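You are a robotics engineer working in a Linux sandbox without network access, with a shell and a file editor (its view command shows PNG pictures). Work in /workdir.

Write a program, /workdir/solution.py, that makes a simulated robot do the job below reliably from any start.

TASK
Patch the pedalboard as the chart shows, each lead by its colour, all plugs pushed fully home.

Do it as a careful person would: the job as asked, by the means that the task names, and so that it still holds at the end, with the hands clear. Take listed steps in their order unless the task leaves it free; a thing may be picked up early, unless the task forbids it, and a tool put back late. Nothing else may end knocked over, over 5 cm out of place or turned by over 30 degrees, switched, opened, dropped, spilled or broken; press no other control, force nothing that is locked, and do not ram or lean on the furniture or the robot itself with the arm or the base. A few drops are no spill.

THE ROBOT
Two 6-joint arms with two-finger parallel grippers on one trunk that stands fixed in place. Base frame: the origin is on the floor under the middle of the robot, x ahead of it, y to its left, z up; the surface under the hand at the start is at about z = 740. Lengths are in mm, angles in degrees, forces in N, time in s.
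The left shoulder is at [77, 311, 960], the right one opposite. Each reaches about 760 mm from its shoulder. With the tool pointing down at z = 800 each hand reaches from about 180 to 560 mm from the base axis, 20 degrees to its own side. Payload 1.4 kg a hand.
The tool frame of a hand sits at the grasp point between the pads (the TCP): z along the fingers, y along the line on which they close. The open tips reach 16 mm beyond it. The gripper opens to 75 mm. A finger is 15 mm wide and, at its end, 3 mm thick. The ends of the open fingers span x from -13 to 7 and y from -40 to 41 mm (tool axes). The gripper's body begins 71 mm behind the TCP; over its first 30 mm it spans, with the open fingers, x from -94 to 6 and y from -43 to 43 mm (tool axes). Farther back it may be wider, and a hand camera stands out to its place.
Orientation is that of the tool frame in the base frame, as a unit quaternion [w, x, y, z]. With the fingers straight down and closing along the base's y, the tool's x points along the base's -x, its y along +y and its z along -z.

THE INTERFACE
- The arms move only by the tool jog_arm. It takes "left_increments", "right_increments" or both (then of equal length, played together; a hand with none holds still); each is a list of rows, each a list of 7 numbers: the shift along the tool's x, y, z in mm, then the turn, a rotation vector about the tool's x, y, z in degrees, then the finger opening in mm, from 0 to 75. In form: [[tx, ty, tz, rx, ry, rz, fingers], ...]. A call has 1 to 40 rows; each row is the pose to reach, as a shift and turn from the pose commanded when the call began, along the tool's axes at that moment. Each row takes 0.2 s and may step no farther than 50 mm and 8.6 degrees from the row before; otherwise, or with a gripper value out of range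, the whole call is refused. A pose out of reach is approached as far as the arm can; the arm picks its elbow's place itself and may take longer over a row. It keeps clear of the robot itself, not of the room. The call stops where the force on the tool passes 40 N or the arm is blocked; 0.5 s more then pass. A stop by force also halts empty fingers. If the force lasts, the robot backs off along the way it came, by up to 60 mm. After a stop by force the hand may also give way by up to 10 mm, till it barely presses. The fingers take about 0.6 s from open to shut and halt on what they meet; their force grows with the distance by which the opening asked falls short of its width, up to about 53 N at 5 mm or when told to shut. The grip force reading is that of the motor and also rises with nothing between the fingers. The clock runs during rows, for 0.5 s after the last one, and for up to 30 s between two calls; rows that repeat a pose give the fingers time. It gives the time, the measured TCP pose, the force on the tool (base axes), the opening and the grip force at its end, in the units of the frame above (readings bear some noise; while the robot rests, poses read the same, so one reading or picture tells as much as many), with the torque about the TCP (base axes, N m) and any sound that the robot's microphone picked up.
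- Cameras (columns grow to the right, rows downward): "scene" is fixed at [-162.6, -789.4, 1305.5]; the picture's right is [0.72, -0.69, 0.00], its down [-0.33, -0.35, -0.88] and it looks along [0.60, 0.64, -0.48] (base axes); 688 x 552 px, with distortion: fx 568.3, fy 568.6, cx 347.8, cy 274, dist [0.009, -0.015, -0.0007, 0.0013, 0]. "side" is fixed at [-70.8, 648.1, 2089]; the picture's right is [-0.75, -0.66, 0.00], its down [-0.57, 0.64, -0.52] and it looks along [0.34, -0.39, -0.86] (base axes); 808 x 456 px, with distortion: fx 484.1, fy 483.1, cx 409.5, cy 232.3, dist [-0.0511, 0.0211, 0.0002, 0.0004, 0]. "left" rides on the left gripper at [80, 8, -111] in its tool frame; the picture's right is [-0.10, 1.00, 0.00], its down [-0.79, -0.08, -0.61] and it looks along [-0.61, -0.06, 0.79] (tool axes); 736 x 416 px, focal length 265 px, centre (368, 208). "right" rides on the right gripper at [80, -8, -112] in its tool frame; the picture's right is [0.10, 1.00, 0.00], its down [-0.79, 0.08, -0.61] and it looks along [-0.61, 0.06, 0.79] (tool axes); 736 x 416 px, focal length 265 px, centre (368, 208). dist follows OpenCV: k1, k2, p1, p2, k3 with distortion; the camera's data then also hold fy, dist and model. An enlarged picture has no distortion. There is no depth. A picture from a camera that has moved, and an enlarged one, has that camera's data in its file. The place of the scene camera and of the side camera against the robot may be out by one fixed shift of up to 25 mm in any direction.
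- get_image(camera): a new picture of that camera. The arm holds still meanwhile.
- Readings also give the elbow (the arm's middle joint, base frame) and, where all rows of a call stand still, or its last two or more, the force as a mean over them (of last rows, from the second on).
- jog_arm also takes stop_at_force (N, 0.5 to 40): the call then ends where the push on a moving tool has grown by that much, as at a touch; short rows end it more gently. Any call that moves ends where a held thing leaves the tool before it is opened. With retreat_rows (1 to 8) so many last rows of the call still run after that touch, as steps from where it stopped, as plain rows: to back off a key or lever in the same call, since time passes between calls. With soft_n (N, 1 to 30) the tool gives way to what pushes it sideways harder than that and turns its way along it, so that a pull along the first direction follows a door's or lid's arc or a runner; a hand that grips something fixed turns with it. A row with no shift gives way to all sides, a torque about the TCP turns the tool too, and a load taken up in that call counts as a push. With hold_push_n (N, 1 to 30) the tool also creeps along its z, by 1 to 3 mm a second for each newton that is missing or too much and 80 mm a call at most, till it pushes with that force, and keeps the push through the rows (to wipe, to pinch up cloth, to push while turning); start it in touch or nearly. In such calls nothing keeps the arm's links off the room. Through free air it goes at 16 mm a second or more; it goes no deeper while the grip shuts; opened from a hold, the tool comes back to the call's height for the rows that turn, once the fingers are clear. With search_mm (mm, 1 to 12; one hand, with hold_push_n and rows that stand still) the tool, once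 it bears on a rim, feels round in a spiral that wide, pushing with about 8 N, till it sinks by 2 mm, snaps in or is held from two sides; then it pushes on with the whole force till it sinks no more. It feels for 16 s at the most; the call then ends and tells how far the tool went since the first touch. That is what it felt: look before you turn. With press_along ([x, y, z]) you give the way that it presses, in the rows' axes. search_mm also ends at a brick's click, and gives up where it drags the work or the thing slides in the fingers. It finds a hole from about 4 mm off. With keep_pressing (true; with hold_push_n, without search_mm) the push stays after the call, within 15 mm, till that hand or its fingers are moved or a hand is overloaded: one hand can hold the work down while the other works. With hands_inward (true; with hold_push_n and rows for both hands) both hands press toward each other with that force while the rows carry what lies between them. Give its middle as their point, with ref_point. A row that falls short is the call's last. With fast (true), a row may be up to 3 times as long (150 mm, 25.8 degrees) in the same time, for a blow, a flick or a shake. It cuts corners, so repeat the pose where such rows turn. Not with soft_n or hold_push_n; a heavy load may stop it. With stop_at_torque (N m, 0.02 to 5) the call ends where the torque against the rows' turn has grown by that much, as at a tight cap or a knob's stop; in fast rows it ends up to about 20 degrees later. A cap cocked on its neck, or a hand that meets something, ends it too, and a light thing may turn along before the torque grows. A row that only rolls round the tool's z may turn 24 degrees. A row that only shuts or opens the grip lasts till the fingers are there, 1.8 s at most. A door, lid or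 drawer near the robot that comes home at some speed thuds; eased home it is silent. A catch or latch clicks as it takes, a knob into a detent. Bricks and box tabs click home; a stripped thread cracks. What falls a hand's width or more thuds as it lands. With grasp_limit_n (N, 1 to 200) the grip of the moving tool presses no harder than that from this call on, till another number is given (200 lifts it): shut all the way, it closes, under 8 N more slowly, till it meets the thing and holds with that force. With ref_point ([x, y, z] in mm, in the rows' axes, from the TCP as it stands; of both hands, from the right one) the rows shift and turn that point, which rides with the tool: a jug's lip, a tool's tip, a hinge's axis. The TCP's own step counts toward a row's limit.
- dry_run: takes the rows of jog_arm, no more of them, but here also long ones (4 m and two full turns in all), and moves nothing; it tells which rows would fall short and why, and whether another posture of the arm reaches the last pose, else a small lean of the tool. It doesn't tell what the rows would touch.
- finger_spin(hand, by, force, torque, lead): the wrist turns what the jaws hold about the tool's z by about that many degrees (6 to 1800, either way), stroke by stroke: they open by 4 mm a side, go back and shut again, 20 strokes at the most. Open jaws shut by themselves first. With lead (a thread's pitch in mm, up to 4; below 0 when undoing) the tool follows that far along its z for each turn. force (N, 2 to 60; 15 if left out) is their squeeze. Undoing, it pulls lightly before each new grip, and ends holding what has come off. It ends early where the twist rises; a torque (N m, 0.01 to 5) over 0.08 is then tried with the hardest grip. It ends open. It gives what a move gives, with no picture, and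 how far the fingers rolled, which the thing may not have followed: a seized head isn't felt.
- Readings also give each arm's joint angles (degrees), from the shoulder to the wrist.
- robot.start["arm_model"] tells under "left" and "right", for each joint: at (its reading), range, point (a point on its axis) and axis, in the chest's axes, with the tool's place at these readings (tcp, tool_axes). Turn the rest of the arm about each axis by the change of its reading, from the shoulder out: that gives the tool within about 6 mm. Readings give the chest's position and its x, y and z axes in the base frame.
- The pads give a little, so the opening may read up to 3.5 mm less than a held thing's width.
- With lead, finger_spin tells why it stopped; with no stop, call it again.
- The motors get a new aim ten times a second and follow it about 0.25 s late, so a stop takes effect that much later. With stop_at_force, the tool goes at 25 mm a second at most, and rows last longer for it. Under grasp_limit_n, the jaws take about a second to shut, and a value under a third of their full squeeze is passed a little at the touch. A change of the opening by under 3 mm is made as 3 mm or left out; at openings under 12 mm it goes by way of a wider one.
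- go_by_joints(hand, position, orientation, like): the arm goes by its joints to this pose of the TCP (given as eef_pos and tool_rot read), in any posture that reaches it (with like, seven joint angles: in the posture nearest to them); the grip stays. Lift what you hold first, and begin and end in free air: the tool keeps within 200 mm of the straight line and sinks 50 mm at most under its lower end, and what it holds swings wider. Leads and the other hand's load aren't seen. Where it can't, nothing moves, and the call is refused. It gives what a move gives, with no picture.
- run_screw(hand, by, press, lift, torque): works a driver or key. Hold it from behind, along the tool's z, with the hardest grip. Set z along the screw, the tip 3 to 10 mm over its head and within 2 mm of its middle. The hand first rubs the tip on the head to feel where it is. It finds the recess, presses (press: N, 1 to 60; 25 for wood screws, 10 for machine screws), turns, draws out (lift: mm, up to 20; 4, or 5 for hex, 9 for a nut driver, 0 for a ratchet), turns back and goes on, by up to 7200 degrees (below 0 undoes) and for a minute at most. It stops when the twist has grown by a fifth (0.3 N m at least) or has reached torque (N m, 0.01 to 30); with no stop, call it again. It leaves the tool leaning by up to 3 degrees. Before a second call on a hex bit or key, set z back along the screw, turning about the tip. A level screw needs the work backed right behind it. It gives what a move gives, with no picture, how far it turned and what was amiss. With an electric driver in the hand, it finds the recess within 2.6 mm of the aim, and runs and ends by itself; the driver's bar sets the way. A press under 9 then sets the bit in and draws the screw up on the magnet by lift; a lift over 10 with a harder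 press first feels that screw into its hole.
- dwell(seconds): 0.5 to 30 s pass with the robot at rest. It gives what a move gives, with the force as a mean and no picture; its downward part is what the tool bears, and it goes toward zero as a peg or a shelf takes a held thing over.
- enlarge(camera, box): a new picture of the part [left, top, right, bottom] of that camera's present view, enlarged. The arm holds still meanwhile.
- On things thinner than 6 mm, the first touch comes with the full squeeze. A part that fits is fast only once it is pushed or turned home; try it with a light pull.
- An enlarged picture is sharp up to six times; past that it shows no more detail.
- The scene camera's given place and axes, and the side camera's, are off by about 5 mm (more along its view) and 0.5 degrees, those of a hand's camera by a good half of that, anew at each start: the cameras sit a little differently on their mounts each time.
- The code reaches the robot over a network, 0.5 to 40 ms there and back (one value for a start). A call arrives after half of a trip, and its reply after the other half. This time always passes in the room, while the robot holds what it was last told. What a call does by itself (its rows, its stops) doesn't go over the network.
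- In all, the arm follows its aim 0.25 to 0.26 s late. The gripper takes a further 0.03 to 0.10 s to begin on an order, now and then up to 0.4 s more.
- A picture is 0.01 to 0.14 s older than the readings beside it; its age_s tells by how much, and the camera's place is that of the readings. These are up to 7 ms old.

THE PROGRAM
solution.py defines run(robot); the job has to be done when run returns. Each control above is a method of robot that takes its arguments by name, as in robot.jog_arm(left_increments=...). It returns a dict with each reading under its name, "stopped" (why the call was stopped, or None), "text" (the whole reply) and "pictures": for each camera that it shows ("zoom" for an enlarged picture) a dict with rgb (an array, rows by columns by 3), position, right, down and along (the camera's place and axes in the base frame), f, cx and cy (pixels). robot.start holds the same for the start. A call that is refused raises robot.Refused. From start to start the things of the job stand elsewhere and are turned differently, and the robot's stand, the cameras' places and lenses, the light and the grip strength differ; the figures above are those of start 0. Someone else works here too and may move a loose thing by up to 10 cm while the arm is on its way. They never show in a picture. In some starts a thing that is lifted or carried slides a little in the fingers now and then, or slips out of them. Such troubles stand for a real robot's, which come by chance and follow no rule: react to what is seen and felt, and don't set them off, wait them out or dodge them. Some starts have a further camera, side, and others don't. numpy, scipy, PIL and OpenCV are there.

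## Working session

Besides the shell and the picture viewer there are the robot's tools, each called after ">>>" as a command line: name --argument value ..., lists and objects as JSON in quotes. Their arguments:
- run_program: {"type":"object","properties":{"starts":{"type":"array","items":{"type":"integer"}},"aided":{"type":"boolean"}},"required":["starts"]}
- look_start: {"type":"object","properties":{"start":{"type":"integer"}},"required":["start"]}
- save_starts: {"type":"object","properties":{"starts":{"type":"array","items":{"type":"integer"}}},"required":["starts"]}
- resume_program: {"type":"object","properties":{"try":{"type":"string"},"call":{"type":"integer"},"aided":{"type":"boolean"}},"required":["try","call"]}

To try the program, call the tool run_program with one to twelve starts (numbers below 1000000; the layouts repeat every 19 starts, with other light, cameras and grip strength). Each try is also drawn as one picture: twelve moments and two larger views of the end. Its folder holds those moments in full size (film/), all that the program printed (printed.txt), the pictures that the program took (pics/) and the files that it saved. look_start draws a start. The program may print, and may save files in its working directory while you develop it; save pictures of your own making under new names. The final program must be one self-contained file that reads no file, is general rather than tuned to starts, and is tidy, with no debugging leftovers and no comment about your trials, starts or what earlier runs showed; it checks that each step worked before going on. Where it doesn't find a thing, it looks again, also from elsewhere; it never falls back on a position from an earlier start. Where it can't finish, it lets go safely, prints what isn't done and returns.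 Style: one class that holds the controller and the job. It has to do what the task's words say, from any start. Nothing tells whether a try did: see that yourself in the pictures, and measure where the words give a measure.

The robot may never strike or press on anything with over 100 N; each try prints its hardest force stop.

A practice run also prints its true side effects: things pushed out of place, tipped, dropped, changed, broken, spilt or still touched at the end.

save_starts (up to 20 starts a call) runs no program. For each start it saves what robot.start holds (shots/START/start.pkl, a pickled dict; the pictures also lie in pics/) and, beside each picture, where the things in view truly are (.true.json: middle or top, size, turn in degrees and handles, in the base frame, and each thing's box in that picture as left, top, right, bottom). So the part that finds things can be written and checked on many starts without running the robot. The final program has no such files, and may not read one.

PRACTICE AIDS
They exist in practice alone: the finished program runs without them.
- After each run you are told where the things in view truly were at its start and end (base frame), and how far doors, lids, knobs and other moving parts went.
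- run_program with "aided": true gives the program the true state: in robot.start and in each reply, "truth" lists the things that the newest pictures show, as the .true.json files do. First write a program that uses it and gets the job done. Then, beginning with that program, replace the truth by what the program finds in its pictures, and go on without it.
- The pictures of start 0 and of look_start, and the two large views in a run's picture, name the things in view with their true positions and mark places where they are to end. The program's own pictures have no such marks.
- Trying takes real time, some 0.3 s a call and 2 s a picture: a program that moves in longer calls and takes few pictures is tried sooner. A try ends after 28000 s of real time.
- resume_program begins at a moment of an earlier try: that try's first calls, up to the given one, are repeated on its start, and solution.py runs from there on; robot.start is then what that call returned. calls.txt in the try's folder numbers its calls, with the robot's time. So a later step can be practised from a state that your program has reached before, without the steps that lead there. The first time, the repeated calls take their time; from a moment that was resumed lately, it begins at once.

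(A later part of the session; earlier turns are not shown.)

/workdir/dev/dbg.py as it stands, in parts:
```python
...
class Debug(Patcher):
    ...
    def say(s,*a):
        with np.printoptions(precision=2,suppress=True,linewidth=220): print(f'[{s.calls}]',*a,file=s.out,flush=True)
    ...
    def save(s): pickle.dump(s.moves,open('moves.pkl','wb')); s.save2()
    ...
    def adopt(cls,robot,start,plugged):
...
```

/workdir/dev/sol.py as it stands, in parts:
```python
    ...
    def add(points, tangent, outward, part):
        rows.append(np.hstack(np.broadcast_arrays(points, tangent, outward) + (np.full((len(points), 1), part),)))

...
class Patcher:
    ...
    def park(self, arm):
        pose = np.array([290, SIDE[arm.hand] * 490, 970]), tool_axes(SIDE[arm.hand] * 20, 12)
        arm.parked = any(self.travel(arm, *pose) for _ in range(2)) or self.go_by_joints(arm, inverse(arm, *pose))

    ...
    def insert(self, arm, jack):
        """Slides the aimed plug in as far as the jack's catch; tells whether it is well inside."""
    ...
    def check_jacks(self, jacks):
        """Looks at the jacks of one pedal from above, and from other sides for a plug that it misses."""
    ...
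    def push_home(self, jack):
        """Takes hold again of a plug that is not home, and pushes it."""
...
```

```bash
cd /workdir && python3 - <<'E'
import pickle,glob,numpy as np,sys
sys.path.insert(0,'dev')
import re,collections
H=collections.Counter(); mids=[]
for f in sorted(glob.glob('runs/*/log.txt')):
    n=int(f.split('/')[1][:3])
    if n<30: continue
    L=open(f).read().split('\n')
    snapped=set()
    for i,l in enumerate(L):
        m=re.match(r"\[(\d+)\] shove n=(\d+) heard=(.*) off=.* jack=(\d)",l)
        if m and 'snap' in m[3]: snapped.add(int(m[4]))
        m=re.match(r'\[(\d+)\] inspect jack=(\d) gap=(\S+) share=(\S+)',l)
        if m and float(m[4])>.35:
            g=float(m[3]); H[(round(g*2)/2 if g<6 else 9, int(m[2]) in snapped)]+=1
            if .25<g<6: mids.append((f.split('/')[1],m[1],m[2],g,m[4],int(m[2]) in snapped,L[i+1][:140] if 'TRUE' in L[i+1] else ''))
for k in sorted(H): print(k,H[k])
for m in mids: print(m)
E
```

```text
(-4.0, False) 1
(-3.5, False) 2
(-3.0, True) 1
(-2.5, False) 3
(-1.5, False) 2
(-1.5, True) 2
(-1.0, False) 21
(-1.0, True) 79
(-0.5, False) 106
(-0.5, True) 662
(0.0, False) 38
(0.0, True) 196
(0.5, False) 8
(0.5, True) 46
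(1.0, False) 7
(1.0, True) 24
(1.5, False) 3
(1.5, True) 10
(2.0, False) 5
(2.0, True) 10
(2.5, False) 9
(2.5, True) 2
(3.0, False) 10
(3.5, False) 17
(4.0, False) 10
(4.5, False) 7
(5.0, False) 7
(5.5, False) 6
(6.0, False) 1
(9, False) 381
('031_start7', '390', '1', 0.56, '0.93', True, '[390]    TRUE ([516.0, 130.0, 789.0], -102.0, [(array([-5.1,  0.5,  0. ]), 90, 78.0)])')
('033_start0', '361', '5', 0.54, '0.81', True, '[361]    TRUE ([462.0, -13.0, 789.0], -85.0, [(array([-4.9,  0.9,  0. ]), 90, 94.0)])')
('033_start12', '1180', '3', 0.62, '0.81', True, '[1180]    TRUE ([501.0, -107.0, 789.0], -79.0, [(array([-5.1, -0.1,  0. ]), 91, 102.0)])')
('033_start12', '1403', '6', 0.93, '0.77', True, '[1403]    TRUE ([503.0, -107.0, 789.0], -78.0, [(array([-5.9,  0.7,  0. ]), 91, 102.0)])')
('033_start16', '341', '5', 1.89, '0.57', False, '[341]    TRUE ([423.0, -27.0, 789.0], -83.0, [(array([-6.7, -0.1,  0. ]), 90, 97.0)])')
('033_start16', '499', '1', 3.1, '0.7', False, '[499]    TRUE ([424.0, -27.0, 789.0], -83.0, [(array([-8.4, -0.4,  0. ]), 90, 98.0)])')
('033_start16', '507', '1', 3.13, '0.59', False, '[507]    TRUE ([424.0, -27.0, 789.0], -83.0, [(array([-8.4, -0.4,  0. ]), 90, 98.0)])')
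('033_start16', '557', '1', 3.48, '0.61', False, '[557]    TRUE ([424.0, -27.0, 789.0], -83.0, [(array([-8.4, -0.4,  0. ]), 90, 97.0)])')
('033_start16', '1554', '1', 3.35, '0.69', False, '[1554]    TRUE ([429.0, -27.0, 789.0], -83.0, [(array([-8.3,  0.6,  0. ]), 90, 97.0)])')
('033_start16', '1570', '5', 2.04, '0.69', False, '[1570]    TRUE ([429.0, -27.0, 789.0], -83.0, [(array([-7.6,  1. ,  0. ]), 90, 96.0)])')
('033_start16', '1585', '1', 3.59, '0.64', False, '[1585]    TRUE ([429.0, -27.0, 789.0], -83.0, [(array([-8.3,  0.6,  0. ]), 90, 97.0)])')
('033_start16', '1756', '5', 1.95, '0.66', False, '[1756]    TRUE ([430.0, -27.0, 789.0], -83.0, [(array([-7.6,  1. ,  0. ]), 90, 96.0)])')
('033_start16', '1891', '5', 1.72, '0.66', False, '[1891]    TRUE ([430.0, -27.0, 789.0], -83.0, [(array([-7.6,  1. ,  0. ]), 90, 96.0)])')
('033_start2', '1649', '0', 0.72, '0.63', True, '[1649]    TRUE ([454.0, -45.0, 789.0], -106.0, [(array([-6.8, -0.3,  0. ]), 91, 74.0)])')
('033_start3', '940', '6', 5.27, '0.61', False, '[940]    TRUE ([498.0, -55.0, 789.0], -83.0, [(array([-15.1,  -0.5,   0. ]), 90, 97.0)])')
('033_start3', '948', '6', 5.66, '0.69', False, '[948]    TRUE ([498.0, -55.0, 789.0], -83.0, [(array([-15.1,  -0.5,   0. ]), 90, 97.0)])')
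('033_start3', '1050', '6', 0.97, '0.66', True, '[1050]    TRUE ([500.0, -55.0, 789.0], -83.0, [(array([-4. ,  0.1,  0. ]), 91, 98.0)])')
('033_start7', '678', '3', 5.08, '0.93', False, '[678]    TRUE ([517.0, 130.0, 789.0], -102.0, [(array([-9.2, -0.6,  0. ]), 90, 78.0)])')
('033_start7', '686', '3', 5.33, '0.93', False, '[686]    TRUE ([517.0, 130.0, 789.0], -102.0, [(array([-9.2, -0.6,  0. ]), 90, 78.0)])')
('033_start7', '734', '3', 0.41, '0.96', True, '[734]    TRUE ([518.0, 130.0, 789.0], -102.0, [(array([-5.1, -0.7,  0. ]), 91, 78.0)])')
('033_start7', '1154', '4', 0.33, '0.96', True, '[1154]    TRUE ([520.0, 129.0, 789.0], -102.0, [(array([-4.8,  0.1,  0. ]), 90, 78.0)])')
('034_start1', '427', '1', 0.3, '0.86', False, '[427]    TRUE ([528.0, -54.0, 789.0], -88.0, [(array([-5.2, -0.8,  0. ]), 91, 92.0)])')
('034_start11', '317', '5', 0.79, '0.94', False, '[317]    TRUE ([433.0, -4.0, 789.0], -99.0, [(array([-4.5, -0.1,  0. ]), 91, 81.0)])')
('034_start11', '797', '6', 0.59, '0.93', False, '[797]    TRUE ([437.0, -4.0, 789.0], -99.0, [(array([-3.1,  0.4,  0. ]), 91, 81.0)])')
('034_start13', '352', '5', 0.72, '0.81', False, '[352]    TRUE ([481.0, 55.0, 789.0], -80.0, [(array([-4.7,  0.2,  0. ]), 91, -80.0)])')
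('034_start17', '287', '5', 0.85, '0.89', False, '[287]    TRUE ([462.0, 11.0, 789.0], -84.0, [(array([-5.3,  0.8,  0. ]), 91, 96.0)])')
('034_start17', '475', '1', 0.32, '0.66', False, '[475]    TRUE ([464.0, 12.0, 789.0], -85.0, [(array([-5.7, -1.3,  0. ]), 91, 96.0)])')
('034_start2', '736', '6', 0.57, '0.91', False, '[736]    TRUE ([454.0, -44.0, 789.0], -105.0, [(array([-5.1,  0.2,  0. ]), 90, 74.0)])')
('034_start2', '958', '7', 0.81, '0.87', False, '[958]    TRUE ([455.0, -45.0, 789.0], -105.0, [(array([-5. ,  0.9,  0. ]), 91, 75.0)])')
('034_start5', '986', '2', 0.4, '0.76', False, '[986]    TRUE ([443.0, -30.0, 789.0], -98.0, [(array([-4.9, -0.6,  0. ]), 91, 82.0)])')
('034_start6', '309', '5', 1.05, '0.87', False, '[309]    TRUE ([482.0, 48.0, 789.0], -102.0, [(array([-4.3, -0.7,  0. ]), 91, 78.0)])')
('034_start6', '841', '7', 0.37, '0.86', False, '[841]    TRUE ([487.0, 47.0, 789.0], -101.0, [(array([-6.4,  0.3,  0. ]), 90, 78.0)])')
('034_start8', '529', '5', 2.29, '0.74', False, '[529]    TRUE ([452.0, -5.0, 789.0], -89.0, [(array([-6.9,  0.1,  0. ]), 91, 90.0)])')
('034_start8', '537', '5', 2.17, '0.69', False, '[537]    TRUE ([452.0, -5.0, 789.0], -89.0, [(array([-6.9,  0.1,  0. ]), 91, 90.0)])')
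('034_start8', '1545', '2', 0.41, '0.76', False, '[1545]    TRUE ([463.0, -5.0, 789.0], -89.0, [(array([-5.5, -0.9,  0. ]), 91, 91.0)])')
('034_start8', '1961', '6', 3.87, '0.7', False, '[1961]    TRUE ([343.0, 131.0, 785.0], -94.0, [(array([-3.7, -0.4, -8. ]), 95, 90.0)])')
('034_start8', '1962', '7', 3.59, '0.56', False, '[1962]    TRUE ([343.0, 131.0, 785.0], -94.0, [(array([-3.9, -0.5, -8. ]), 95, 87.0)])')
('034_start9', '474', '5', 0.8, '0.84', False, '[474]    TRUE ([466.0, -53.0, 789.0], -81.0, [(array([-5.5, -0.5,  0. ]), 91, 99.0)])')
('034_start9', '655', '1', 0.98, '0.5', False, '[655]    TRUE ([467.0, -53.0, 789.0], -81.0, [(array([-7.1,  0.2,  0. ]), 90, 100.0)])')
('034_start9', '1554', '1', 0.94, '0.57', False, '[1554]    TRUE ([477.0, -52.0, 789.0], -80.0, [(array([-6. ,  0.4,  0. ]), 90, 100.0)])')
('035_start13', '404', '5', 0.92, '0.87', True, '[404]    TRUE ([480.0, 54.0, 789.0], -80.0, [(array([-4.7,  0.2,  0. ]), 91, 100.0)])')
('035_start18', '383', '5', 4.98, '0.81', False, '[383]    TRUE ([440.0, -47.0, 789.0], -84.0, [(array([-9.3,  0.3,  0. ]), 91, 96.0)])')
('035_start18', '392', '5', 4.66, '0.74', False, '[392]    TRUE ([440.0, -47.0, 789.0], -84.0, [(array([-9.3,  0.3,  0. ]), 91, 96.0)])')
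('035_start18', '613', '1', 4.12, '0.86', False, '[613]    TRUE ([442.0, -47.0, 789.0], -84.0, [(array([-7.4,  0.2,  0. ]), 91, 96.0)])')
('035_start18', '621', '1', 3.97, '0.83', False, '[621]    TRUE ([442.0, -47.0, 789.0], -84.0, [(array([-7.4,  0.2,  0. ]), 91, 96.0)])')
('035_start22', '442', '5', 0.55, '0.81', True, '[442]    TRUE ([481.0, -53.0, 789.0], -86.0, [(array([-4.7, -0.1,  0. ]), 91, 94.0)])')
('035_start30', '410', '5', 0.31, '0.77', True, '[410]    TRUE ([431.0, -3.0, 789.0], -99.0, [(array([-4.5, -0.1,  0. ]), 90, 81.0)])')
('035_start30', '696', '1', 2.98, '0.63', False, '[696]    TRUE ([434.0, -4.0, 789.0], -99.0, [(array([-7.,  1.,  0.]), 91, 81.0)])')
('035_start30', '704', '1', 3.52, '0.7', False, '[704]    TRUE ([434.0, -4.0, 789.0], -99.0, [(array([-7.,  1.,  0.]), 91, 81.0)])')
('035_start30', '752', '1', 0.72, '0.7', True, '[752]    TRUE ([434.0, -4.0, 789.0], -100.0, [(array([-6.1, -0.5,  0. ]), 91, 81.0)])')
('035_start35', '843', '5', 4.84, '0.84', False, '[843]    TRUE ([425.0, -27.0, 789.0], -83.0, [(array([-8.7,  0.2,  0. ]), 91, 96.0)])')
('035_start35', '852', '5', 4.03, '0.74', False, '[852]    TRUE ([425.0, -27.0, 789.0], -83.0, [(array([-8.7,  0.2,  0. ]), 91, 96.0)])')
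('035_start35', '891', '5', 0.56, '0.83', True, '[891]    TRUE ([426.0, -27.0, 789.0], -83.0, [(array([-5.7, -0.2,  0. ]), 91, 97.0)])')
('035_start35', '1220', '3', 0.66, '0.8', True, '[1220]    TRUE ([427.0, -27.0, 789.0], -83.0, [(array([-5.5, -0.5,  0. ]), 91, 98.0)])')
('035_start35', '1420', '6', 0.54, '0.91', True, '[1420]    TRUE ([428.0, -27.0, 789.0], -83.0, [(array([-5. ,  0.3,  0. ]), 91, 96.0)])')
('035_start8', '389', '5', 4.26, '0.7', False, '[389]    TRUE ([451.0, -5.0, 789.0], -89.0, [(array([-7.9,  0.1,  0. ]), 91, 91.0)])')
('035_start8', '398', '5', 3.9, '0.71', False, '[398]    TRUE ([451.0, -5.0, 789.0], -89.0, [(array([-7.9,  0.1,  0. ]), 91, 91.0)])')
('035_start8', '447', '5', 0.61, '0.8', True, '[447]    TRUE ([451.0, -5.0, 789.0], -89.0, [(array([-4.9,  0. ,  0. ]), 91, 91.0)])')
('042_start48', '848', '1', 0.54, '0.73', True, '[848]    TRUE ([454.0, -111.0, 789.0], -86.0, [(array([-4.8, -0.6,  0. ]), 91, 94.0)])')
('042_start49', '369', '5', 0.41, '0.76', True, '[369]    TRUE ([431.0, -3.0, 789.0], -99.0, [(array([-4.5, -0.1,  0. ]), 90, 81.0)])')
('042_start49', '1845', '7', 1.68, '0.86', False, '[1845]    TRUE ([439.0, -3.0, 789.0], -99.0, [(array([-6.8, -0.7,  0. ]), 91, 81.0)])')
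('042_start49', '1853', '7', 2.34, '0.83', False, '[1853]    TRUE ([439.0, -3.0, 789.0], -99.0, [(array([-6.8, -0.7,  0. ]), 91, 81.0)])')
('042_start49', '1899', '7', 0.31, '0.77', True, '[1899]    TRUE ([439.0, -3.0, 789.0], -99.0, [(array([-4.8, -0.3,  0. ]), 91, 80.0)])')
('042_start50', '584', '1', 0.51, '0.69', True, '[584]    TRUE ([498.0, -107.0, 789.0], -79.0, [(array([-5. , -0.3,  0. ]), 91, -78.0)])')
('042_start50', '966', '5', 3.93, '0.81', False, '[966]    TRUE ([500.0, -107.0, 789.0], -78.0, [(array([-8.5,  0.5,  0. ]), 91, -79.0)])')
('042_start50', '974', '5', 3.73, '0.71', False, '[974]    TRUE ([500.0, -107.0, 789.0], -78.0, [(array([-8.5,  0.5,  0. ]), 91, -79.0)])')
('042_start50', '1035', '5', 2.66, '0.71', False, '[1035]    TRUE ([501.0, -107.0, 789.0], -78.0, [(array([-6.6,  0.1,  0. ]), 91, -79.0)])')
('042_start50', '1619', '6', 5.41, '0.83', False, '[1619]    TRUE ([506.0, -106.0, 789.0], -78.0, [(array([-8.3, -0.8,  0. ]), 91, 102.0)])')
('042_start50', '2615', '5', 1.38, '0.73', False, '[2615]    TRUE ([512.0, -106.0, 789.0], -77.0, [(array([-6.8,  1. ,  0. ]), 91, -77.0)])')
('042_start50', '2620', '6', 3.68, '0.63', False, '[2620]    TRUE ([512.0, -106.0, 789.0], -77.0, [(array([-9.3,  1. ,  0. ]), 90, 102.0)])')
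('042_start50', '2621', '7', 5.3, '0.71', False, '[2621]    TRUE ([512.0, -106.0, 789.0], -77.0, [(array([-11.5,   0.5,   0. ]), 91, 102.0)])')
('042_start50', '2627', '5', 2.59, '0.79', False, '[2627]    TRUE ([512.0, -106.0, 789.0], -77.0, [(array([-6.8,  1. ,  0. ]), 91, -77.0)])')
('042_start50', '2670', '5', 0.87, '0.83', True, '[2670]    TRUE ([512.0, -106.0, 789.0], -77.0, [(array([-4.8,  0.5,  0. ]), 91, -77.0)])')
('042_start50', '2678', '6', 4.77, '0.79', False, '[2678]    TRUE ([512.0, -106.0, 789.0], -77.0, [(array([-9.3,  1. ,  0. ]), 90, 102.0)])')
('042_start50', '2716', '6', 0.91, '0.79', True, '[2716]    TRUE ([512.0, -106.0, 789.0], -77.0, [(array([-5.2,  1.1,  0. ]), 91, 103.0)])')
('042_start50', '2790', '7', 2.92, '0.83', False, '[2790]    TRUE ([513.0, -106.0, 789.0], -77.0, [(array([-6.4,  0.3,  0. ]), 91, 103.0)])')
('042_start50', '2798', '7', 3.29, '0.86', False, '[2798]    TRUE ([513.0, -106.0, 789.0], -77.0, [(array([-6.4,  0.3,  0. ]), 91, 103.0)])')
('042_start50', '2844', '7', 0.79, '0.87', True, '[2844]    TRUE ([514.0, -105.0, 789.0], -77.0, [(array([-5.5,  0.1,  0. ]), 91, 103.0)])')
('042_start51', '497', '5', 0.66, '0.89', True, '[497]    TRUE ([480.0, 54.0, 789.0], -80.0, [(array([-5.7,  0.4,  0. ]), 91, 100.0)])')
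('042_start51', '1977', '7', 4.92, '0.83', False, '[1977]    TRUE ([485.0, 54.0, 789.0], -80.0, [(array([-9.1,  0.4,  0. ]), 91, -85.0)])')
('042_start51', '1985', '7', 5.38, '0.93', False, '[1985]    TRUE ([485.0, 54.0, 789.0], -80.0, [(array([-9.1,  0.4,  0. ]), 91, -85.0)])')
('042_start51', '2054', '7', 2.46, '0.87', False, '[2054]    TRUE ([486.0, 54.0, 789.0], -80.0, [(array([-6.2, -0.1,  0. ]), 91, -84.0)])')
('042_start51', '2062', '7', 2.47, '0.89', False, '[2062]    TRUE ([486.0, 54.0, 789.0], -80.0, [(array([-6.2, -0.1,  0. ]), 91, -84.0)])')
('042_start51', '2101', '7', 0.68, '0.86', True, '[2101]    TRUE ([487.0, 55.0, 789.0], -80.0, [(array([-4.2, -0.4,  0. ]), 91, -84.0)])')
('042_start52', '364', '5', 0.85, '0.81', True, '[364]    TRUE ([519.0, 47.0, 789.0], -88.0, [(array([-4.2, -0. ,  0. ]), 91, 92.0)])')
('042_start52', '1184', '6', 3.87, '0.79', False, '[1184]    TRUE ([522.0, 48.0, 789.0], -88.0, [(array([-6.3, -1. ,  0. ]), 91, -88.0)])')
('042_start52', '1192', '6', 3.42, '0.77', False, '[1192]    TRUE ([522.0, 48.0, 789.0], -88.0, [(array([-6.3, -1. ,  0. ]), 91, -88.0)])')
('042_start52', '1242', '6', 1.26, '0.84', True, '[1242]    TRUE ([523.0, 48.0, 789.0], -88.0, [(array([-4.3, -1. ,  0. ]), 91, -88.0)])')
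('042_start52', '1705', '7', 2.57, '0.84', False, '[1705]    TRUE ([525.0, 48.0, 789.0], -87.0, [(array([-6.7, -0. ,  0. ]), 91, -95.0)])')
('042_start52', '1713', '7', 2.19, '0.79', False, '[1713]    TRUE ([525.0, 48.0, 789.0], -87.0, [(array([-6.7, -0. ,  0. ]), 91, -95.0)])')
('042_start52', '1755', '7', 0.59, '0.84', True, '[1755]    TRUE ([526.0, 48.0, 789.0], -87.0, [(array([-5.7, -0.1,  0. ]), 91, -94.0)])')
('042_start53', '758', '1', 0.49, '0.83', True, '[758]    TRUE ([519.0, -152.0, 789.0], -87.0, [(array([-4. ,  0.2,  0. ]), 91, -84.0)])')
('042_start53', '1148', '3', 0.36, '0.73', True, '[1148]    TRUE ([521.0, -152.0, 789.0], -87.0, [(array([-5.2,  0.2,  0. ]), 91, 93.0)])')
('042_start54', '485', '5', 3.56, '0.89', False, '[485]    TRUE ([424.0, -27.0, 789.0], -83.0, [(array([-7.7,  0. ,  0. ]), 91, 97.0)])')
('042_start54', '494', '5', 3.58, '0.84', False, '[494]    TRUE ([424.0, -27.0, 789.0], -83.0, [(array([-7.7,  0. ,  0. ]), 91, 97.0)])')
('042_start54', '545', '5', 0.52, '0.87', True, '[545]    TRUE ([424.0, -27.0, 789.0], -83.0, [(array([-4.7, -0.3,  0. ]), 90, 97.0)])')
('042_start55', '2088', '1', 0.3, '0.83', True, '[2088]    TRUE ([466.0, 12.0, 789.0], -85.0, [(array([-5.7, -1.3,  0. ]), 91, 96.0)])')
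('043_start50', '1467', '5', 2.97, '0.89', False, '[1467]    TRUE ([504.0, -107.0, 789.0], -78.0, [(array([-6.3,  1.1,  0. ]), 90, -79.0)])')
('043_start50', '1489', '5', 2.85, '0.79', False, '[1489]    TRUE ([504.0, -107.0, 789.0], -78.0, [(array([-6.6,  0.1,  0. ]), 90, -78.0)])')
('044_start50', '1457', '6', 2.46, '0.9', True, '[1457]    TRUE ([504.0, -107.0, 789.0], -78.0, [(array([-4.9,  0.5,  0. ]), 91, 102.0)])')
('044_start50', '1465', '6', 2.06, '0.76', True, '[1465]    TRUE ([504.0, -107.0, 789.0], -78.0, [(array([-4.9,  0.5,  0. ]), 91, 102.0)])')
('044_start50', '1527', '6', 2.09, '0.87', True, '[1527]    TRUE ([505.0, -107.0, 789.0], -78.0, [(array([-3.9,  0.3,  0. ]), 91, 102.0)])')
('044_start50', '1535', '6', 1.67, '0.77', True, '[1535]    TRUE ([505.0, -107.0, 789.0], -78.0, [(array([-3.9,  0.3,  0. ]), 91, 102.0)])')
('044_start50', '1601', '6', 2.28, '0.77', True, '[1601]    TRUE ([507.0, -106.0, 789.0], -78.0, [(array([-4.2, -0.7,  0. ]), 91, 102.0)])')
('044_start50', '1609', '5', 2.71, '0.74', False, '[1609]    TRUE ([507.0, -106.0, 789.0], -78.0, [(array([-5.6, -0.1,  0. ]), 90, -78.0)])')
('044_start50', '1645', '5', 1.79, '0.8', True, '[1645]    TRUE ([508.0, -106.0, 789.0], -78.0, [(array([-4.6, -0.3,  0. ]), 91, -78.0)])')
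('044_start50', '1653', '5', 1.84, '0.89', True, '[1653]    TRUE ([508.0, -106.0, 789.0], -78.0, [(array([-4.6, -0.3,  0. ]), 91, -78.0)])')
('044_start50', '1721', '5', 1.86, '0.83', True, '[1721]    TRUE ([509.0, -106.0, 789.0], -77.0, [(array([-4.8,  0.5,  0. ]), 91, -77.0)])')
('044_start50', '1729', '5', 2.0, '0.84', True, '[1729]    TRUE ([509.0, -106.0, 789.0], -77.0, [(array([-4.8,  0.5,  0. ]), 91, -77.0)])')
('044_start50', '1799', '5', 1.95, '0.9', True, '[1799]    TRUE ([511.0, -106.0, 789.0], -77.0, [(array([-4.8,  0.5,  0. ]), 91, -77.0)])')
('048_start67', '3225', '1', 0.5, '0.86', True, '[3225]    TRUE ([442.0, -107.0, 789.0], -91.0, [(array([-4.,  0.,  0.]), 90, 90.0)])')
('048_start68', '458', '5', 4.35, '0.81', False, '[458]    TRUE ([434.0, -3.0, 789.0], -99.0, [(array([-8.4, -0.7,  0. ]), 91, 81.0)])')
('048_start68', '1996', '5', 3.25, '0.69', False, '[1996]    TRUE ([440.0, -4.0, 789.0], -99.0, [(array([-8.6,  0.3,  0. ]), 90, 80.0)])')
('048_start68', '2012', '5', 3.69, '0.59', False, '[2012]    TRUE ([440.0, -4.0, 789.0], -99.0, [(array([-8.6,  0.3,  0. ]), 90, 80.0)])')
('048_start68', '2057', '5', 0.57, '0.71', True, '[2057]    TRUE ([440.0, -4.0, 789.0], -99.0, [(array([-4.5, -0.1,  0. ]), 91, 81.0)])')
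('048_start69', '811', '1', 0.53, '0.7', True, '[811]    TRUE ([500.0, -107.0, 789.0], -78.0, [(array([-4., -0.,  0.]), 91, 104.0)])')
('048_start69', '1402', '6', 0.77, '0.83', True, '[1402]    TRUE ([504.0, -106.0, 789.0], -78.0, [(array([-4.2, -0.7,  0. ]), 90, 102.0)])')
('048_start69', '1954', '7', 0.45, '0.89', True, '[1954]    TRUE ([506.0, -106.0, 789.0], -78.0, [(array([-4.4, -0.5,  0. ]), 91, -77.0)])')
('048_start69', '2456', '0', 0.26, '0.6', True, '[2456]    TRUE ([508.0, -106.0, 789.0], -78.0, [(array([-5.6,  0.2,  0. ]), 91, 103.0)])')
('048_start71', '350', '5', 1.15, '0.79', True, '[350]    TRUE ([518.0, 47.0, 789.0], -88.0, [(array([-5.2,  0. ,  0. ]), 90, 92.0)])')
('048_start72', '693', '1', 1.13, '0.93', True, '[693]    TRUE ([517.0, -152.0, 789.0], -87.0, [(array([-6. ,  0.3,  0. ]), 91, -86.0)])')
('048_start72', '2114', '0', 1.28, '0.81', True, '[2114]    TRUE ([524.0, -152.0, 789.0], -87.0, [(array([-3.9,  0.3,  0. ]), 91, 93.0)])')
('048_start73', '397', '5', 0.89, '0.9', True, '[397]    TRUE ([424.0, -27.0, 789.0], -83.0, [(array([-4.7, -0.3,  0. ]), 91, 97.0)])')
('048_start78', '669', '1', 1.18, '0.84', True, '[669]    TRUE ([449.0, -44.0, 789.0], -106.0, [(array([-4.8, -0.3,  0. ]), 90, 74.0)])')
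('048_start80', '1135', '6', 0.81, '0.57', True, '[1135]    TRUE ([534.0, -46.0, 789.0], -105.0, [(array([-5.1,  0.2,  0. ]), 91, 75.0)])')
('048_start80', '1647', '7', 1.83, '0.91', True, '[1647]    TRUE ([537.0, -47.0, 789.0], -104.0, [(array([-7.7,  1. ,  0. ]), 90, 75.0)])')
('048_start80', '2079', '7', 1.02, '0.67', True, '[2079]    TRUE ([538.0, -47.0, 789.0], -105.0, [(array([-4.7, -0.1,  0. ]), 90, 75.0)])')
('048_start82', '1584', '7', 1.1, '0.96', True, '[1584]    TRUE ([487.0, 47.0, 789.0], -101.0, [(array([-6.6,  1.3,  0. ]), 91, 78.0)])')
('048_start82', '1884', '6', 1.15, '0.94', True, '[1884]    TRUE ([488.0, 47.0, 789.0], -101.0, [(array([-7.2,  0.9,  0. ]), 90, 78.0)])')
('048_start82', '2107', '6', 0.6, '0.94', True, '[2107]    TRUE ([489.0, 47.0, 789.0], -101.0, [(array([-7.2,  0.9,  0. ]), 90, 78.0)])')
('048_start84', '440', '5', 1.53, '0.83', True, '[440]    TRUE ([452.0, -4.0, 789.0], -89.0, [(array([-4.9,  0. ,  0. ]), 91, 91.0)])')
('048_start84', '1411', '4', 3.8, '0.83', False, '[1411]    TRUE ([457.0, -4.0, 789.0], -89.0, [(array([-7.2, -0.9,  0. ]), 91, 91.0)])')
('048_start84', '1420', '4', 3.34, '0.74', False, '[1420]    TRUE ([457.0, -4.0, 789.0], -89.0, [(array([-7.2, -0.9,  0. ]), 91, 91.0)])')
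('048_start84', '1470', '4', 1.22, '0.81', True, '[1470]    TRUE ([458.0, -4.0, 789.0], -89.0, [(array([-5.2,  0. ,  0. ]), 91, 91.0)])')
('048_start85', '587', '1', 0.26, '0.53', True, '[587]    TRUE ([464.0, -52.0, 789.0], -81.0, [(array([-4.1, -0.3,  0. ]), 91, 99.0)])')
('048_start89', '403', '5', 0.93, '0.93', True, '[403]    TRUE ([480.0, 54.0, 789.0], -80.0, [(array([-4.7,  0.2,  0. ]), 91, 100.0)])')
('048_start89', '1727', '7', 4.3, '0.89', False, '[1727]    TRUE ([485.0, 55.0, 789.0], -80.0, [(array([-9.3, -0.6,  0. ]), 91, 100.0)])')
('048_start89', '1735', '7', 4.35, '0.93', False, '[1735]    TRUE ([485.0, 55.0, 789.0], -80.0, [(array([-9.3, -0.6,  0. ]), 91, 100.0)])')
('048_start89', '1784', '7', 4.49, '0.91', False, '[1784]    TRUE ([485.0, 55.0, 789.0], -80.0, [(array([-8.3, -0.7,  0. ]), 90, 100.0)])')
('048_start89', '1792', '7', 4.51, '0.93', False, '[1792]    TRUE ([485.0, 55.0, 789.0], -80.0, [(array([-8.3, -0.7,  0. ]), 90, 100.0)])')
('048_start89', '1835', '7', 4.81, '0.96', False, '[1835]    TRUE ([485.0, 55.0, 789.0], -80.0, [(array([-8.3, -0.7,  0. ]), 91, 100.0)])')
('048_start89', '2231', '7', 3.35, '0.81', False, '[2231]    TRUE ([487.0, 55.0, 789.0], -80.0, [(array([-9.1,  0.4,  0. ]), 90, 99.0)])')
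('048_start89', '2237', '7', 4.18, '0.9', False, '[2237]    TRUE ([487.0, 55.0, 789.0], -80.0, [(array([-9.1,  0.4,  0. ]), 90, 99.0)])')
('048_start89', '2279', '7', 0.81, '0.91', True, '[2279]    TRUE ([487.0, 55.0, 789.0], -80.0, [(array([-5.2, -0.3,  0. ]), 91, 100.0)])')
('050_start92', '509', '5', 0.76, '0.56', True, '[509]    TRUE ([424.0, -27.0, 789.0], -83.0, [(array([-4.7, -0.3,  0. ]), 91, 97.0)])')
('050_start99', '1337', '7', 3.11, '0.83', False, '[1337]    TRUE ([539.0, -47.0, 789.0], -104.0, [(array([-8.4, -0.2,  0. ]), 91, 76.0)])')
('050_start99', '1345', '7', 3.57, '0.91', False, '[1345]    TRUE ([539.0, -47.0, 789.0], -104.0, [(array([-8.4, -0.2,  0. ]), 91, 76.0)])')
('050_start99', '1383', '7', 1.36, '0.91', True, '[1383]    TRUE ([539.0, -47.0, 789.0], -104.0, [(array([-5.5,  0.5,  0. ]), 91, 76.0)])')
('050_start99', '1924', '0', 1.58, '0.71', True, '[1924]    TRUE ([541.0, -48.0, 789.0], -105.0, [(array([-5.8,  0.2,  0. ]), 91, 76.0)])')
('059_start116', '985', '1', 1.61, '0.79', True, '[985]    TRUE ([451.0, -44.0, 789.0], -106.0, [(array([-5.7, -0.5,  0. ]), 91, -105.0)])')
('059_start117', '855', '1', 0.42, '0.69', True, '[855]    TRUE ([481.0, -53.0, 789.0], -87.0, [(array([-5. , -0.7,  0. ]), 91, -86.0)])')
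('059_start118', '1983', '2', 1.06, '0.93', True, '[1983]    TRUE ([538.0, -47.0, 789.0], -105.0, [(array([-4.9,  0.1,  0. ]), 90, 75.0)])')
('059_start124', '1977', '2', 0.29, '0.77', True, '[1977]    TRUE ([458.0, -111.0, 789.0], -86.0, [(array([-5. , -0.7,  0. ]), 90, 94.0)])')
('059_start126', '937', '1', 0.97, '0.54', True, '[937]    TRUE ([495.0, -108.0, 789.0], -79.0, [(array([-6.2, -1.1,  0. ]), 90, -78.0)])')
('059_start126', '1444', '6', 1.27, '0.96', True, '[1444]    TRUE ([499.0, -108.0, 789.0], -78.0, [(array([-4.9,  0.5,  0. ]), 90, 102.0)])')
('059_start126', '1694', '4', 0.38, '0.9', True, '[1694]    TRUE ([500.0, -108.0, 789.0], -78.0, [(array([-5.1,  0.7,  0. ]), 90, 102.0)])')
('059_start126', '1934', '7', 0.68, '0.96', True, '[1934]    TRUE ([503.0, -107.0, 789.0], -77.0, [(array([-5.5,  0.1,  0. ]), 90, 102.0)])')
('059_start126', '2210', '2', 0.29, '0.61', True, '[2210]    TRUE ([504.0, -107.0, 789.0], -77.0, [(array([-4.5,  0. ,  0. ]), 90, 103.0)])')
('059_start126', '2352', '0', 0.34, '0.46', True, '[2352]    TRUE ([505.0, -107.0, 789.0], -78.0, [(array([-5.8, -0.8,  0. ]), 90, 103.0)])')
('059_start126', '2362', '1', 0.62, '0.63', True, '[2362]    TRUE ([505.0, -107.0, 789.0], -78.0, [(array([-6.1, -0.6,  0. ]), 91, -77.0)])')
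('059_start129', '869', '1', 0.64, '0.89', True, '[869]    TRUE ([519.0, -152.0, 789.0], -87.0, [(array([-5. ,  0.3,  0. ]), 91, -87.0)])')
('059_start130', '505', '5', 1.26, '0.74', True, '[505]    TRUE ([423.0, -27.0, 789.0], -83.0, [(array([-4.7, -0.3,  0. ]), 91, 97.0)])')
('059_start143', '759', '5', 0.42, '0.89', True, '[759]    TRUE ([453.0, -112.0, 789.0], -86.0, [(array([-4.7,  0.9,  0. ]), 91, 96.0)])')
('063_start168', '113', '0', 1.71, '0.83', True, '[113]    TRUE ([431.0, -27.0, 789.0], -83.0, [(array([-3.4,  0.3,  0. ]), 91, 97.0)])')
('068_start170', '423', '5', 4.18, '0.71', False, '[423]    TRUE ([439.0, -47.0, 789.0], -84.0, [(array([-7.3,  0.1,  0. ]), 91, 96.0)])')
('068_start170', '433', '5', 3.31, '0.81', False, '[433]    TRUE ([439.0, -47.0, 789.0], -84.0, [(array([-7.3,  0.1,  0. ]), 91, 96.0)])')
('068_start170', '474', '5', 1.15, '0.81', True, '[474]    TRUE ([440.0, -47.0, 789.0], -84.0, [(array([-4.4, -0.3,  0. ]), 91, 96.0)])')
('068_start172', '1994', '0', 0.3, '0.77', True, '[1994]    TRUE ([532.0, -55.0, 789.0], -88.0, [(array([-5.8,  0.2,  0. ]), 91, -88.0)])')
('068_start178', '355', '5', 0.89, '0.79', True, '[355]    TRUE ([514.0, 130.0, 789.0], -102.0, [(array([-4.5,  0.3,  0. ]), 91, 78.0)])')
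('068_start178', '994', '6', 1.82, '0.8', True, '[994]    TRUE ([519.0, 130.0, 789.0], -102.0, [(array([-4.9, -0.2,  0. ]), 90, 78.0)])')
('068_start178', '1687', '4', 0.29, '0.77', True, '[1687]    TRUE ([520.0, 130.0, 789.0], -102.0, [(array([-4.6, -0.9,  0. ]), 90, -102.0)])')
('068_start181', '1193', '6', 0.29, '0.94', True, '[1193]    TRUE ([455.0, -111.0, 789.0], -86.0, [(array([-5.9, -0.1,  0. ]), 91, 94.0)])')
('068_start182', '387', '5', 0.49, '0.83', True, '[387]    TRUE ([431.0, -3.0, 789.0], -99.0, [(array([-5.5, -0.2,  0. ]), 91, 80.0)])')
('068_start182', '2827', '0', 1.92, '0.69', True, '[2827]    TRUE ([429.0, -1.0, 789.0], -101.0, [(array([-5. , -1.2,  0. ]), 91, 80.0)])')
('068_start182', '2858', '6', 0.32, '0.56', True, '[2858]    TRUE ([429.0, -1.0, 789.0], -101.0, [(array([-3.9, -0.5,  0. ]), 91, -101.0)])')
('068_start187', '791', '5', 5.82, '0.74', False, '[791]    TRUE ([425.0, -27.0, 789.0], -83.0, [(array([-9.7,  0.3,  0. ]), 91, -84.0)])')
('068_start187', '801', '5', 5.09, '0.67', False, '[801]    TRUE ([425.0, -27.0, 789.0], -83.0, [(array([-9.7,  0.3,  0. ]), 91, -84.0)])')
('068_start206', '655', '1', 2.57, '0.86', False, '[655]    TRUE ([427.0, -27.0, 789.0], -83.0, [(array([-7.3,  0.5,  0. ]), 90, 97.0)])')
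('068_start206', '664', '1', 3.01, '0.87', False, '[664]    TRUE ([427.0, -27.0, 789.0], -83.0, [(array([-7.3,  0.5,  0. ]), 90, 97.0)])')
('068_start225', '590', '5', 3.28, '0.83', False, '[590]    TRUE ([424.0, -27.0, 789.0], -83.0, [(array([-6.7, -0.1,  0. ]), 91, 97.0)])')
('068_start225', '600', '5', 2.97, '0.87', False, '[600]    TRUE ([424.0, -27.0, 789.0], -83.0, [(array([-6.7, -0.1,  0. ]), 91, 97.0)])')
('068_start225', '647', '5', 0.46, '0.91', True, '[647]    TRUE ([424.0, -27.0, 789.0], -83.0, [(array([-4.7, -0.3,  0. ]), 91, 97.0)])')
```

```bash
cd /workdir && cat dev/build.sh; cat tmp/r3.py | head -30; cat > tmp/r5.py <<'E'
def run(robot):
    s=Debug.adopt(robot,239,range(8))
    s.snapped=set()
    for j in (0,2,4,6): s.check_jacks([j,j+1])
    s.say('PLUGGED',s.plugged)
    s.plugged[1]=2.0
    home=s.is_home
    s.is_home=lambda j: False
    s.push_home(1)
    s.say('PLUGGED',s.plugged,s.snapped)
    s.check_jacks([0,1])
    for a in s.arms.values(): s.park(a)
    s.save()
E
bash dev/build.sh tmp/r5.py; python3 - <<'E'
import glob,re,collections
for run in ('048','050','059','068'):
    C=collections.Counter()
    for f in sorted(glob.glob(f'runs/{run}_*/log.txt')):
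        snapped=set(); last={}
        for l in open(f):
            m=re.match(r"\[(\d+)\] shove n=(\d+) heard=(.*) off=.* jack=(\d)",l)
            if m and 'snap' in m[3]: snapped.add(int(m[4]))
            m=re.match(r'\[(\d+)\] inspect jack=(\d) gap=(\S+) share=(\S+)',l)
            if m and float(m[4])>.35: last[int(m[2])]=float(m[3])
        for j,g in last.items():
            C[j in snapped]+=1
            if j not in snapped: print(f,j,g)
    print(run,C)
E
grep -n "heard" src/e_class.py; grep -h -o "heard=[^o]*off" runs/068*/log.txt | sort | uniq -c; grep -h NOTE runs/068*/log.txt | grep -i "snap\|click" | cut -c1-200 | sed 's/^\[[0-9]*\]//' | sort | uniq -c | sort -rn | head
```

```text
#!/bin/bash
# build.sh [experiment file]
cd /workdir
cat src/*.py > dev/sol.py
if [ -n "$1" ]; then cat dev/sol.py dev/dbg.py "$1" > solution.py; else cp dev/sol.py solution.py; fi
python3 -m py_compile solution.py
def run(robot):
    d=Debug.adopt(robot,168,[1,2,3,4,5,6,7]); d.cap=500
    d.plugged[0]=10.0
    try: d.patch('red',[])
    finally: d.save()
048 Counter({True: 96})
050 Counter({True: 16})
059 Counter({True: 64})
068 Counter({True: 78})
14:        # The two jacks of each colour, how far the plug stands out of each jack that has one, and the jacks heard to snap.
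18:        self.setbacks, self.heard = Counter(), ""
207:        done, self.heard = 0, ""
217:            self.heard += "".join(line for line in reply["text"].splitlines() if line.startswith("heard"))
    203 heard= off
     78 heard=heard: snap off
     73  NOTE ['heard: snap']
```

>>> save_starts --starts '[239]'

```text
shots/239: start.pkl, pics/000_scene.true.json, pics/000_right.true.json, pics/000_left.true.json, pics/000_side.true.json
```

>>> resume_program --try "069_start239" --call 2239 --aided true

```text
start 239: the program crashed; ended at 2001 s after 78 calls; force stops 0; side effects: none; picture: runs/071_start239/film.png
truly, at the start (base frame, mm): red pedal lead middle [385.0, 565.0, 743.0]; red patch plug middle [281.0, 527.0, 747.0], turned -59.0 degrees; red patch plug middle [303.0, 491.0, 747.0], turned -59.0 degrees; yellow pedal lead middle [601.0, -432.0, 743.0]; yellow patch plug middle [490.0, -429.0, 747.0], turned -80.0 degrees; yellow patch plug middle [497.0, -471.0, 747.0], turned -81.0 degrees; green pedal lead middle [374.0, -577.0, 743.0]; green patch plug middle [292.0, -501.0, 747.0], turned -122.0 degrees; green patch plug middle [270.0, -537.0, 747.0], turned -122.0 degrees; blue pedal lead middle [607.0, 448.0, 743.0]; blue patch plug middle [496.0, 444.0, 747.0], turned -77.0 degrees; blue patch plug middle [506.0, 403.0, 747.0], turned -78.0 degrees
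truly, at the end (base frame, mm): red pedal lead middle [300.0, 138.0, 765.0]; red patch plug middle [396.0, 75.0, 787.0], turned 81.0 degrees; red patch plug middle [411.0, 173.0, 787.0], turned 82.0 degrees; yellow pedal lead middle [279.0, -28.0, 765.0]; yellow patch plug middle [365.0, -123.0, 787.0], turned 81.0 degrees; yellow patch plug middle [389.0, 35.0, 787.0], turned 82.0 degrees; green pedal lead middle [269.0, -76.0, 766.0]; green patch plug middle [359.0, -163.0, 787.0], turned 81.0 degrees; green patch plug middle [380.0, -25.0, 787.0], turned 82.0 degrees; blue pedal lead middle [298.0, 48.0, 765.0]; blue patch plug middle [374.0, -64.0, 787.0], turned 81.0 degrees; blue patch plug middle [403.0, 134.0, 787.0], turned 81.0 degrees; pedalboard middle [443.0, -4.0, 789.0], turned -99.0 degrees; patching work board middle [428.0, -2.0, 751.0], turned -99.0 degrees
Traceback (most recent call last):
  File "solution.py", line 2040, in run
    s.push_home(1)
    ~~~~~~~~~~~^^^
  File "solution.py", line 1987, in push_home
    def push_home(s,jack): s.jack=jack; s.snap('push_home',jack=jack); return super().push_home(jack)
                                        ~~~~~~^^^^^^^^^^^^^^^^^^^^^^^
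  File "solution.py", line 1998, in snap
    pickle.dump(d,open(f'snap_{s.calls}.pkl','wb')); s.say('SNAP',tag,{k:v for k,v in extra.items() if not isinstance(v,Record)})
    ~~~~~~~~~~~^^^^^^^^^^^^^^^^^^^^^^^^^^^^^^^^^^^^
AttributeError: Can't get local object 'run.<locals>.<lambda>'
```

```bash
cd /workdir && grep "inspect\|PLUGGED" runs/071_start239/log.txt | cut -c1-150; cat > tmp/r5.py <<'E'
class D2(Debug):
    def is_home(s,j): return False
def run(robot):
    s=D2.adopt(robot,239,range(8))
    s.snapped=set()
    s.check_jacks([0,1])
    s.say('PLUGGED',s.plugged)
    s.push_home(1)
    s.say('PLUGGED',s.plugged,s.snapped)
    s.check_jacks([0,1])
    for a in s.arms.values(): s.park(a)
    s.save()
E
bash dev/build.sh tmp/r5.py
```

```text
[56] inspect jack=0 gap=-0.54 share=0.66 place=[-17.26  -0.05   0.17] way=[1.   0.   0.02]
[57] inspect jack=1 gap=0.81 share=0.93 place=[-18.61   0.2    0.22] way=[1.   0.01 0.02]
[62] inspect jack=2 gap=-0.4 share=0.83 place=[-17.4    0.26   0.18] way=[ 1.   -0.01  0.01]
[63] inspect jack=3 gap=-0.42 share=0.91 place=[-17.38  -0.25   0.15] way=[1.   0.01 0.01]
[68] inspect jack=4 gap=-0.47 share=0.96 place=[-17.33  -0.33   0.18] way=[1.   0.01 0.01]
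[69] inspect jack=5 gap=-0.6 share=0.93 place=[-17.2    0.52   0.13] way=[ 1.   -0.01  0.01]
[77] inspect jack=6 gap=-0.32 share=0.64 place=[-17.48   0.18   0.06] way=[ 1.   -0.01  0.03]
[78] inspect jack=7 gap=-0.29 share=0.71 place=[-17.51   0.35   0.03] way=[ 1.   -0.01  0.02]
[78] PLUGGED {0: np.float64(-0.5412615692011684), 1: np.float64(0.8125348965695309), 2: np.float64(-0.40054137955621627), 3: np.float64(-0.41536367915
```

>>> resume_program --try "069_start239" --call 2239 --aided true

```text
start 239: the program ran to its end; ended at 2085 s after 149 calls; force stops 0; side effects: none; picture: runs/072_start239/film.png
truly, at the start (base frame, mm): red pedal lead middle [385.0, 565.0, 743.0]; red patch plug middle [281.0, 527.0, 747.0], turned -59.0 degrees; red patch plug middle [303.0, 491.0, 747.0], turned -59.0 degrees; yellow pedal lead middle [601.0, -432.0, 743.0]; yellow patch plug middle [490.0, -429.0, 747.0], turned -80.0 degrees; yellow patch plug middle [497.0, -471.0, 747.0], turned -81.0 degrees; green pedal lead middle [374.0, -577.0, 743.0]; green patch plug middle [292.0, -501.0, 747.0], turned -122.0 degrees; green patch plug middle [270.0, -537.0, 747.0], turned -122.0 degrees; blue pedal lead middle [607.0, 448.0, 743.0]; blue patch plug middle [496.0, 444.0, 747.0], turned -77.0 degrees; blue patch plug middle [506.0, 403.0, 747.0], turned -78.0 degrees
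truly, at the end (base frame, mm): red pedal lead middle [301.0, 138.0, 765.0]; red patch plug middle [397.0, 75.0, 787.0], turned 81.0 degrees; red patch plug middle [413.0, 173.0, 787.0], turned 81.0 degrees; yellow pedal lead middle [280.0, -28.0, 765.0]; yellow patch plug middle [366.0, -123.0, 787.0], turned 81.0 degrees; yellow patch plug middle [391.0, 35.0, 787.0], turned 82.0 degrees; green pedal lead middle [270.0, -76.0, 766.0]; green patch plug middle [360.0, -162.0, 787.0], turned 81.0 degrees; green patch plug middle [382.0, -25.0, 787.0], turned 82.0 degrees; blue pedal lead middle [300.0, 49.0, 765.0]; blue patch plug middle [376.0, -64.0, 787.0], turned 80.0 degrees; blue patch plug middle [406.0, 134.0, 787.0], turned 81.0 degrees
```

```bash
cd /workdir && grep "inspect\|shove\|pushing\|snap" runs/072_start239/log.txt | cut -c1-170; python3 - <<'E'
# where in try 069_start239 were the shoves: long jog calls
import re
L=[l.split() for l in open('runs/069_start239/calls.txt')]
print(L[:3])
E
sed -n 195,235p src/e_class.py
```

```text
[56] inspect jack=0 gap=-0.49 share=0.76 place=[-17.31  -0.05   0.23] way=[1.   0.   0.02]
[57] inspect jack=1 gap=0.77 share=0.91 place=[-18.57   0.14   0.18] way=[1.   0.01 0.02]
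[58] pushing hand=left lean=40
[64] inspect jack=1 gap=1.12 share=0.9 place=[-18.92  -0.14   0.39] way=[1.   0.   0.01]
[96] shove n=21 heard= off=[31.8   2.19  2.02] jack=1 helper=[ 6.43 27.43 92.97]
[98] shove n=23 heard= off=[32.2   2.35  2.01] jack=1 helper=[ 6.8  26.67 92.23]
[100] shove n=25 heard= off=[32.35  2.18  2.11] jack=1 helper=[ 7.39 26.43 92.03]
[102] shove n=27 heard= off=[32.73  2.14  2.03] jack=1 helper=[ 7.39 26.43 92.03]
[104] shove n=29 heard= off=[32.91  2.27  1.73] jack=1 helper=[ 7.13 26.92 92.15]
[108] shove n=31 heard= off=[31.24  0.87  0.7 ] jack=1 helper=[ 7.17 27.42 93.57]
[112] shove n=32 heard= off=[31.38  0.45  0.82] jack=1 helper=[ 7.34 27.56 94.11]
[116] shove n=33 heard= off=[31.4   0.62  0.93] jack=1 helper=[ 7.53 27.86 94.72]
[120] shove n=34 heard= off=[31.42  0.45  1.14] jack=1 helper=[ 7.43 27.64 95.  ]
[133] inspect jack=1 gap=0.22 share=0.84 place=[-18.02  -0.18   0.33] way=[1.   0.01 0.02]
[142] inspect jack=0 gap=-0.42 share=0.73 place=[-17.38   0.05   0.17] way=[ 1.   -0.    0.02]
[143] inspect jack=1 gap=-0.21 share=0.86 place=[-17.59   0.16   0.18] way=[1.   0.   0.03]
[['1', '0.1', 's', 'dry_run'], ['2', '0.1', 's', 'dry_run'], ['3', '2.9', 's', 'jog_arm']]
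        picks = np.linspace(count - 1, 0, min(count, 40)).round().astype(int)[::-1]
        try:
            reply = self.robot.dry_run(**{arm.hand + "_increments": rows_for(arm, np.array(orders)[picks]) for arm, orders in tracks})
        except self.robot.Refused as refusal:
            self.trace("refused", text=str(refusal))
            return False
        if "fall short" in reply["text"]:
            self.trace("rehearsal", text=__import__("re").sub(r"(, \d+)+", "..", reply["text"])[:200], count=count)
        return "fall short" not in reply["text"]

    def send(self, *tracks):
        """Plays, for each arm, a list of joint orders as rows; tells whether they all ran."""
        done, self.heard = 0, ""
        while done < len(tracks[0][1]):
            calls = np.array([rows_for(arm, orders[done:done + 40]) for arm, orders in tracks])
            count = max(1, np.cumprod(np.linalg.norm(calls[..., 3:6], axis=2).max(0) < 120).sum())
            try:
                reply = self.robot.jog_arm(**{arm.hand + "_increments": rows[:count].tolist() for (arm, _), rows in zip(tracks, calls)})
            except self.robot.Refused as refusal:
                self.trace("refused", text=str(refusal))
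                return False
            self.note(reply)
            self.heard += "".join(line for line in reply["text"].splitlines() if line.startswith("heard"))
            done += count
            for arm, orders in tracks:
                arm.parked, arm.order = False, np.array(orders[done - 1])
            if reply["stopped"] or "out of reach" in reply["text"]:
                self.trace("stop", text=reply["stopped"] or reply["text"][reply["text"].index("out of reach"):][:200])
                for arm, _ in tracks:
                    self.relax(arm)
                return False
        return True

    def go_by_joints(self, arm, q):
        """Gives the arm an order that does not depend on the one before; tells whether it was taken."""
        place, axes = forward(arm, q)
        try:
            self.note(self.robot.go_by_joints(hand=arm.hand, position=place.tolist(), like=np.insert(q, 2, 0).tolist(),
                                              orientation=np.roll(Rotation.from_matrix(axes).as_quat(), 1).tolist()))
        except self.robot.Refused as refusal:
            self.trace("refused", text=str(refusal))
```

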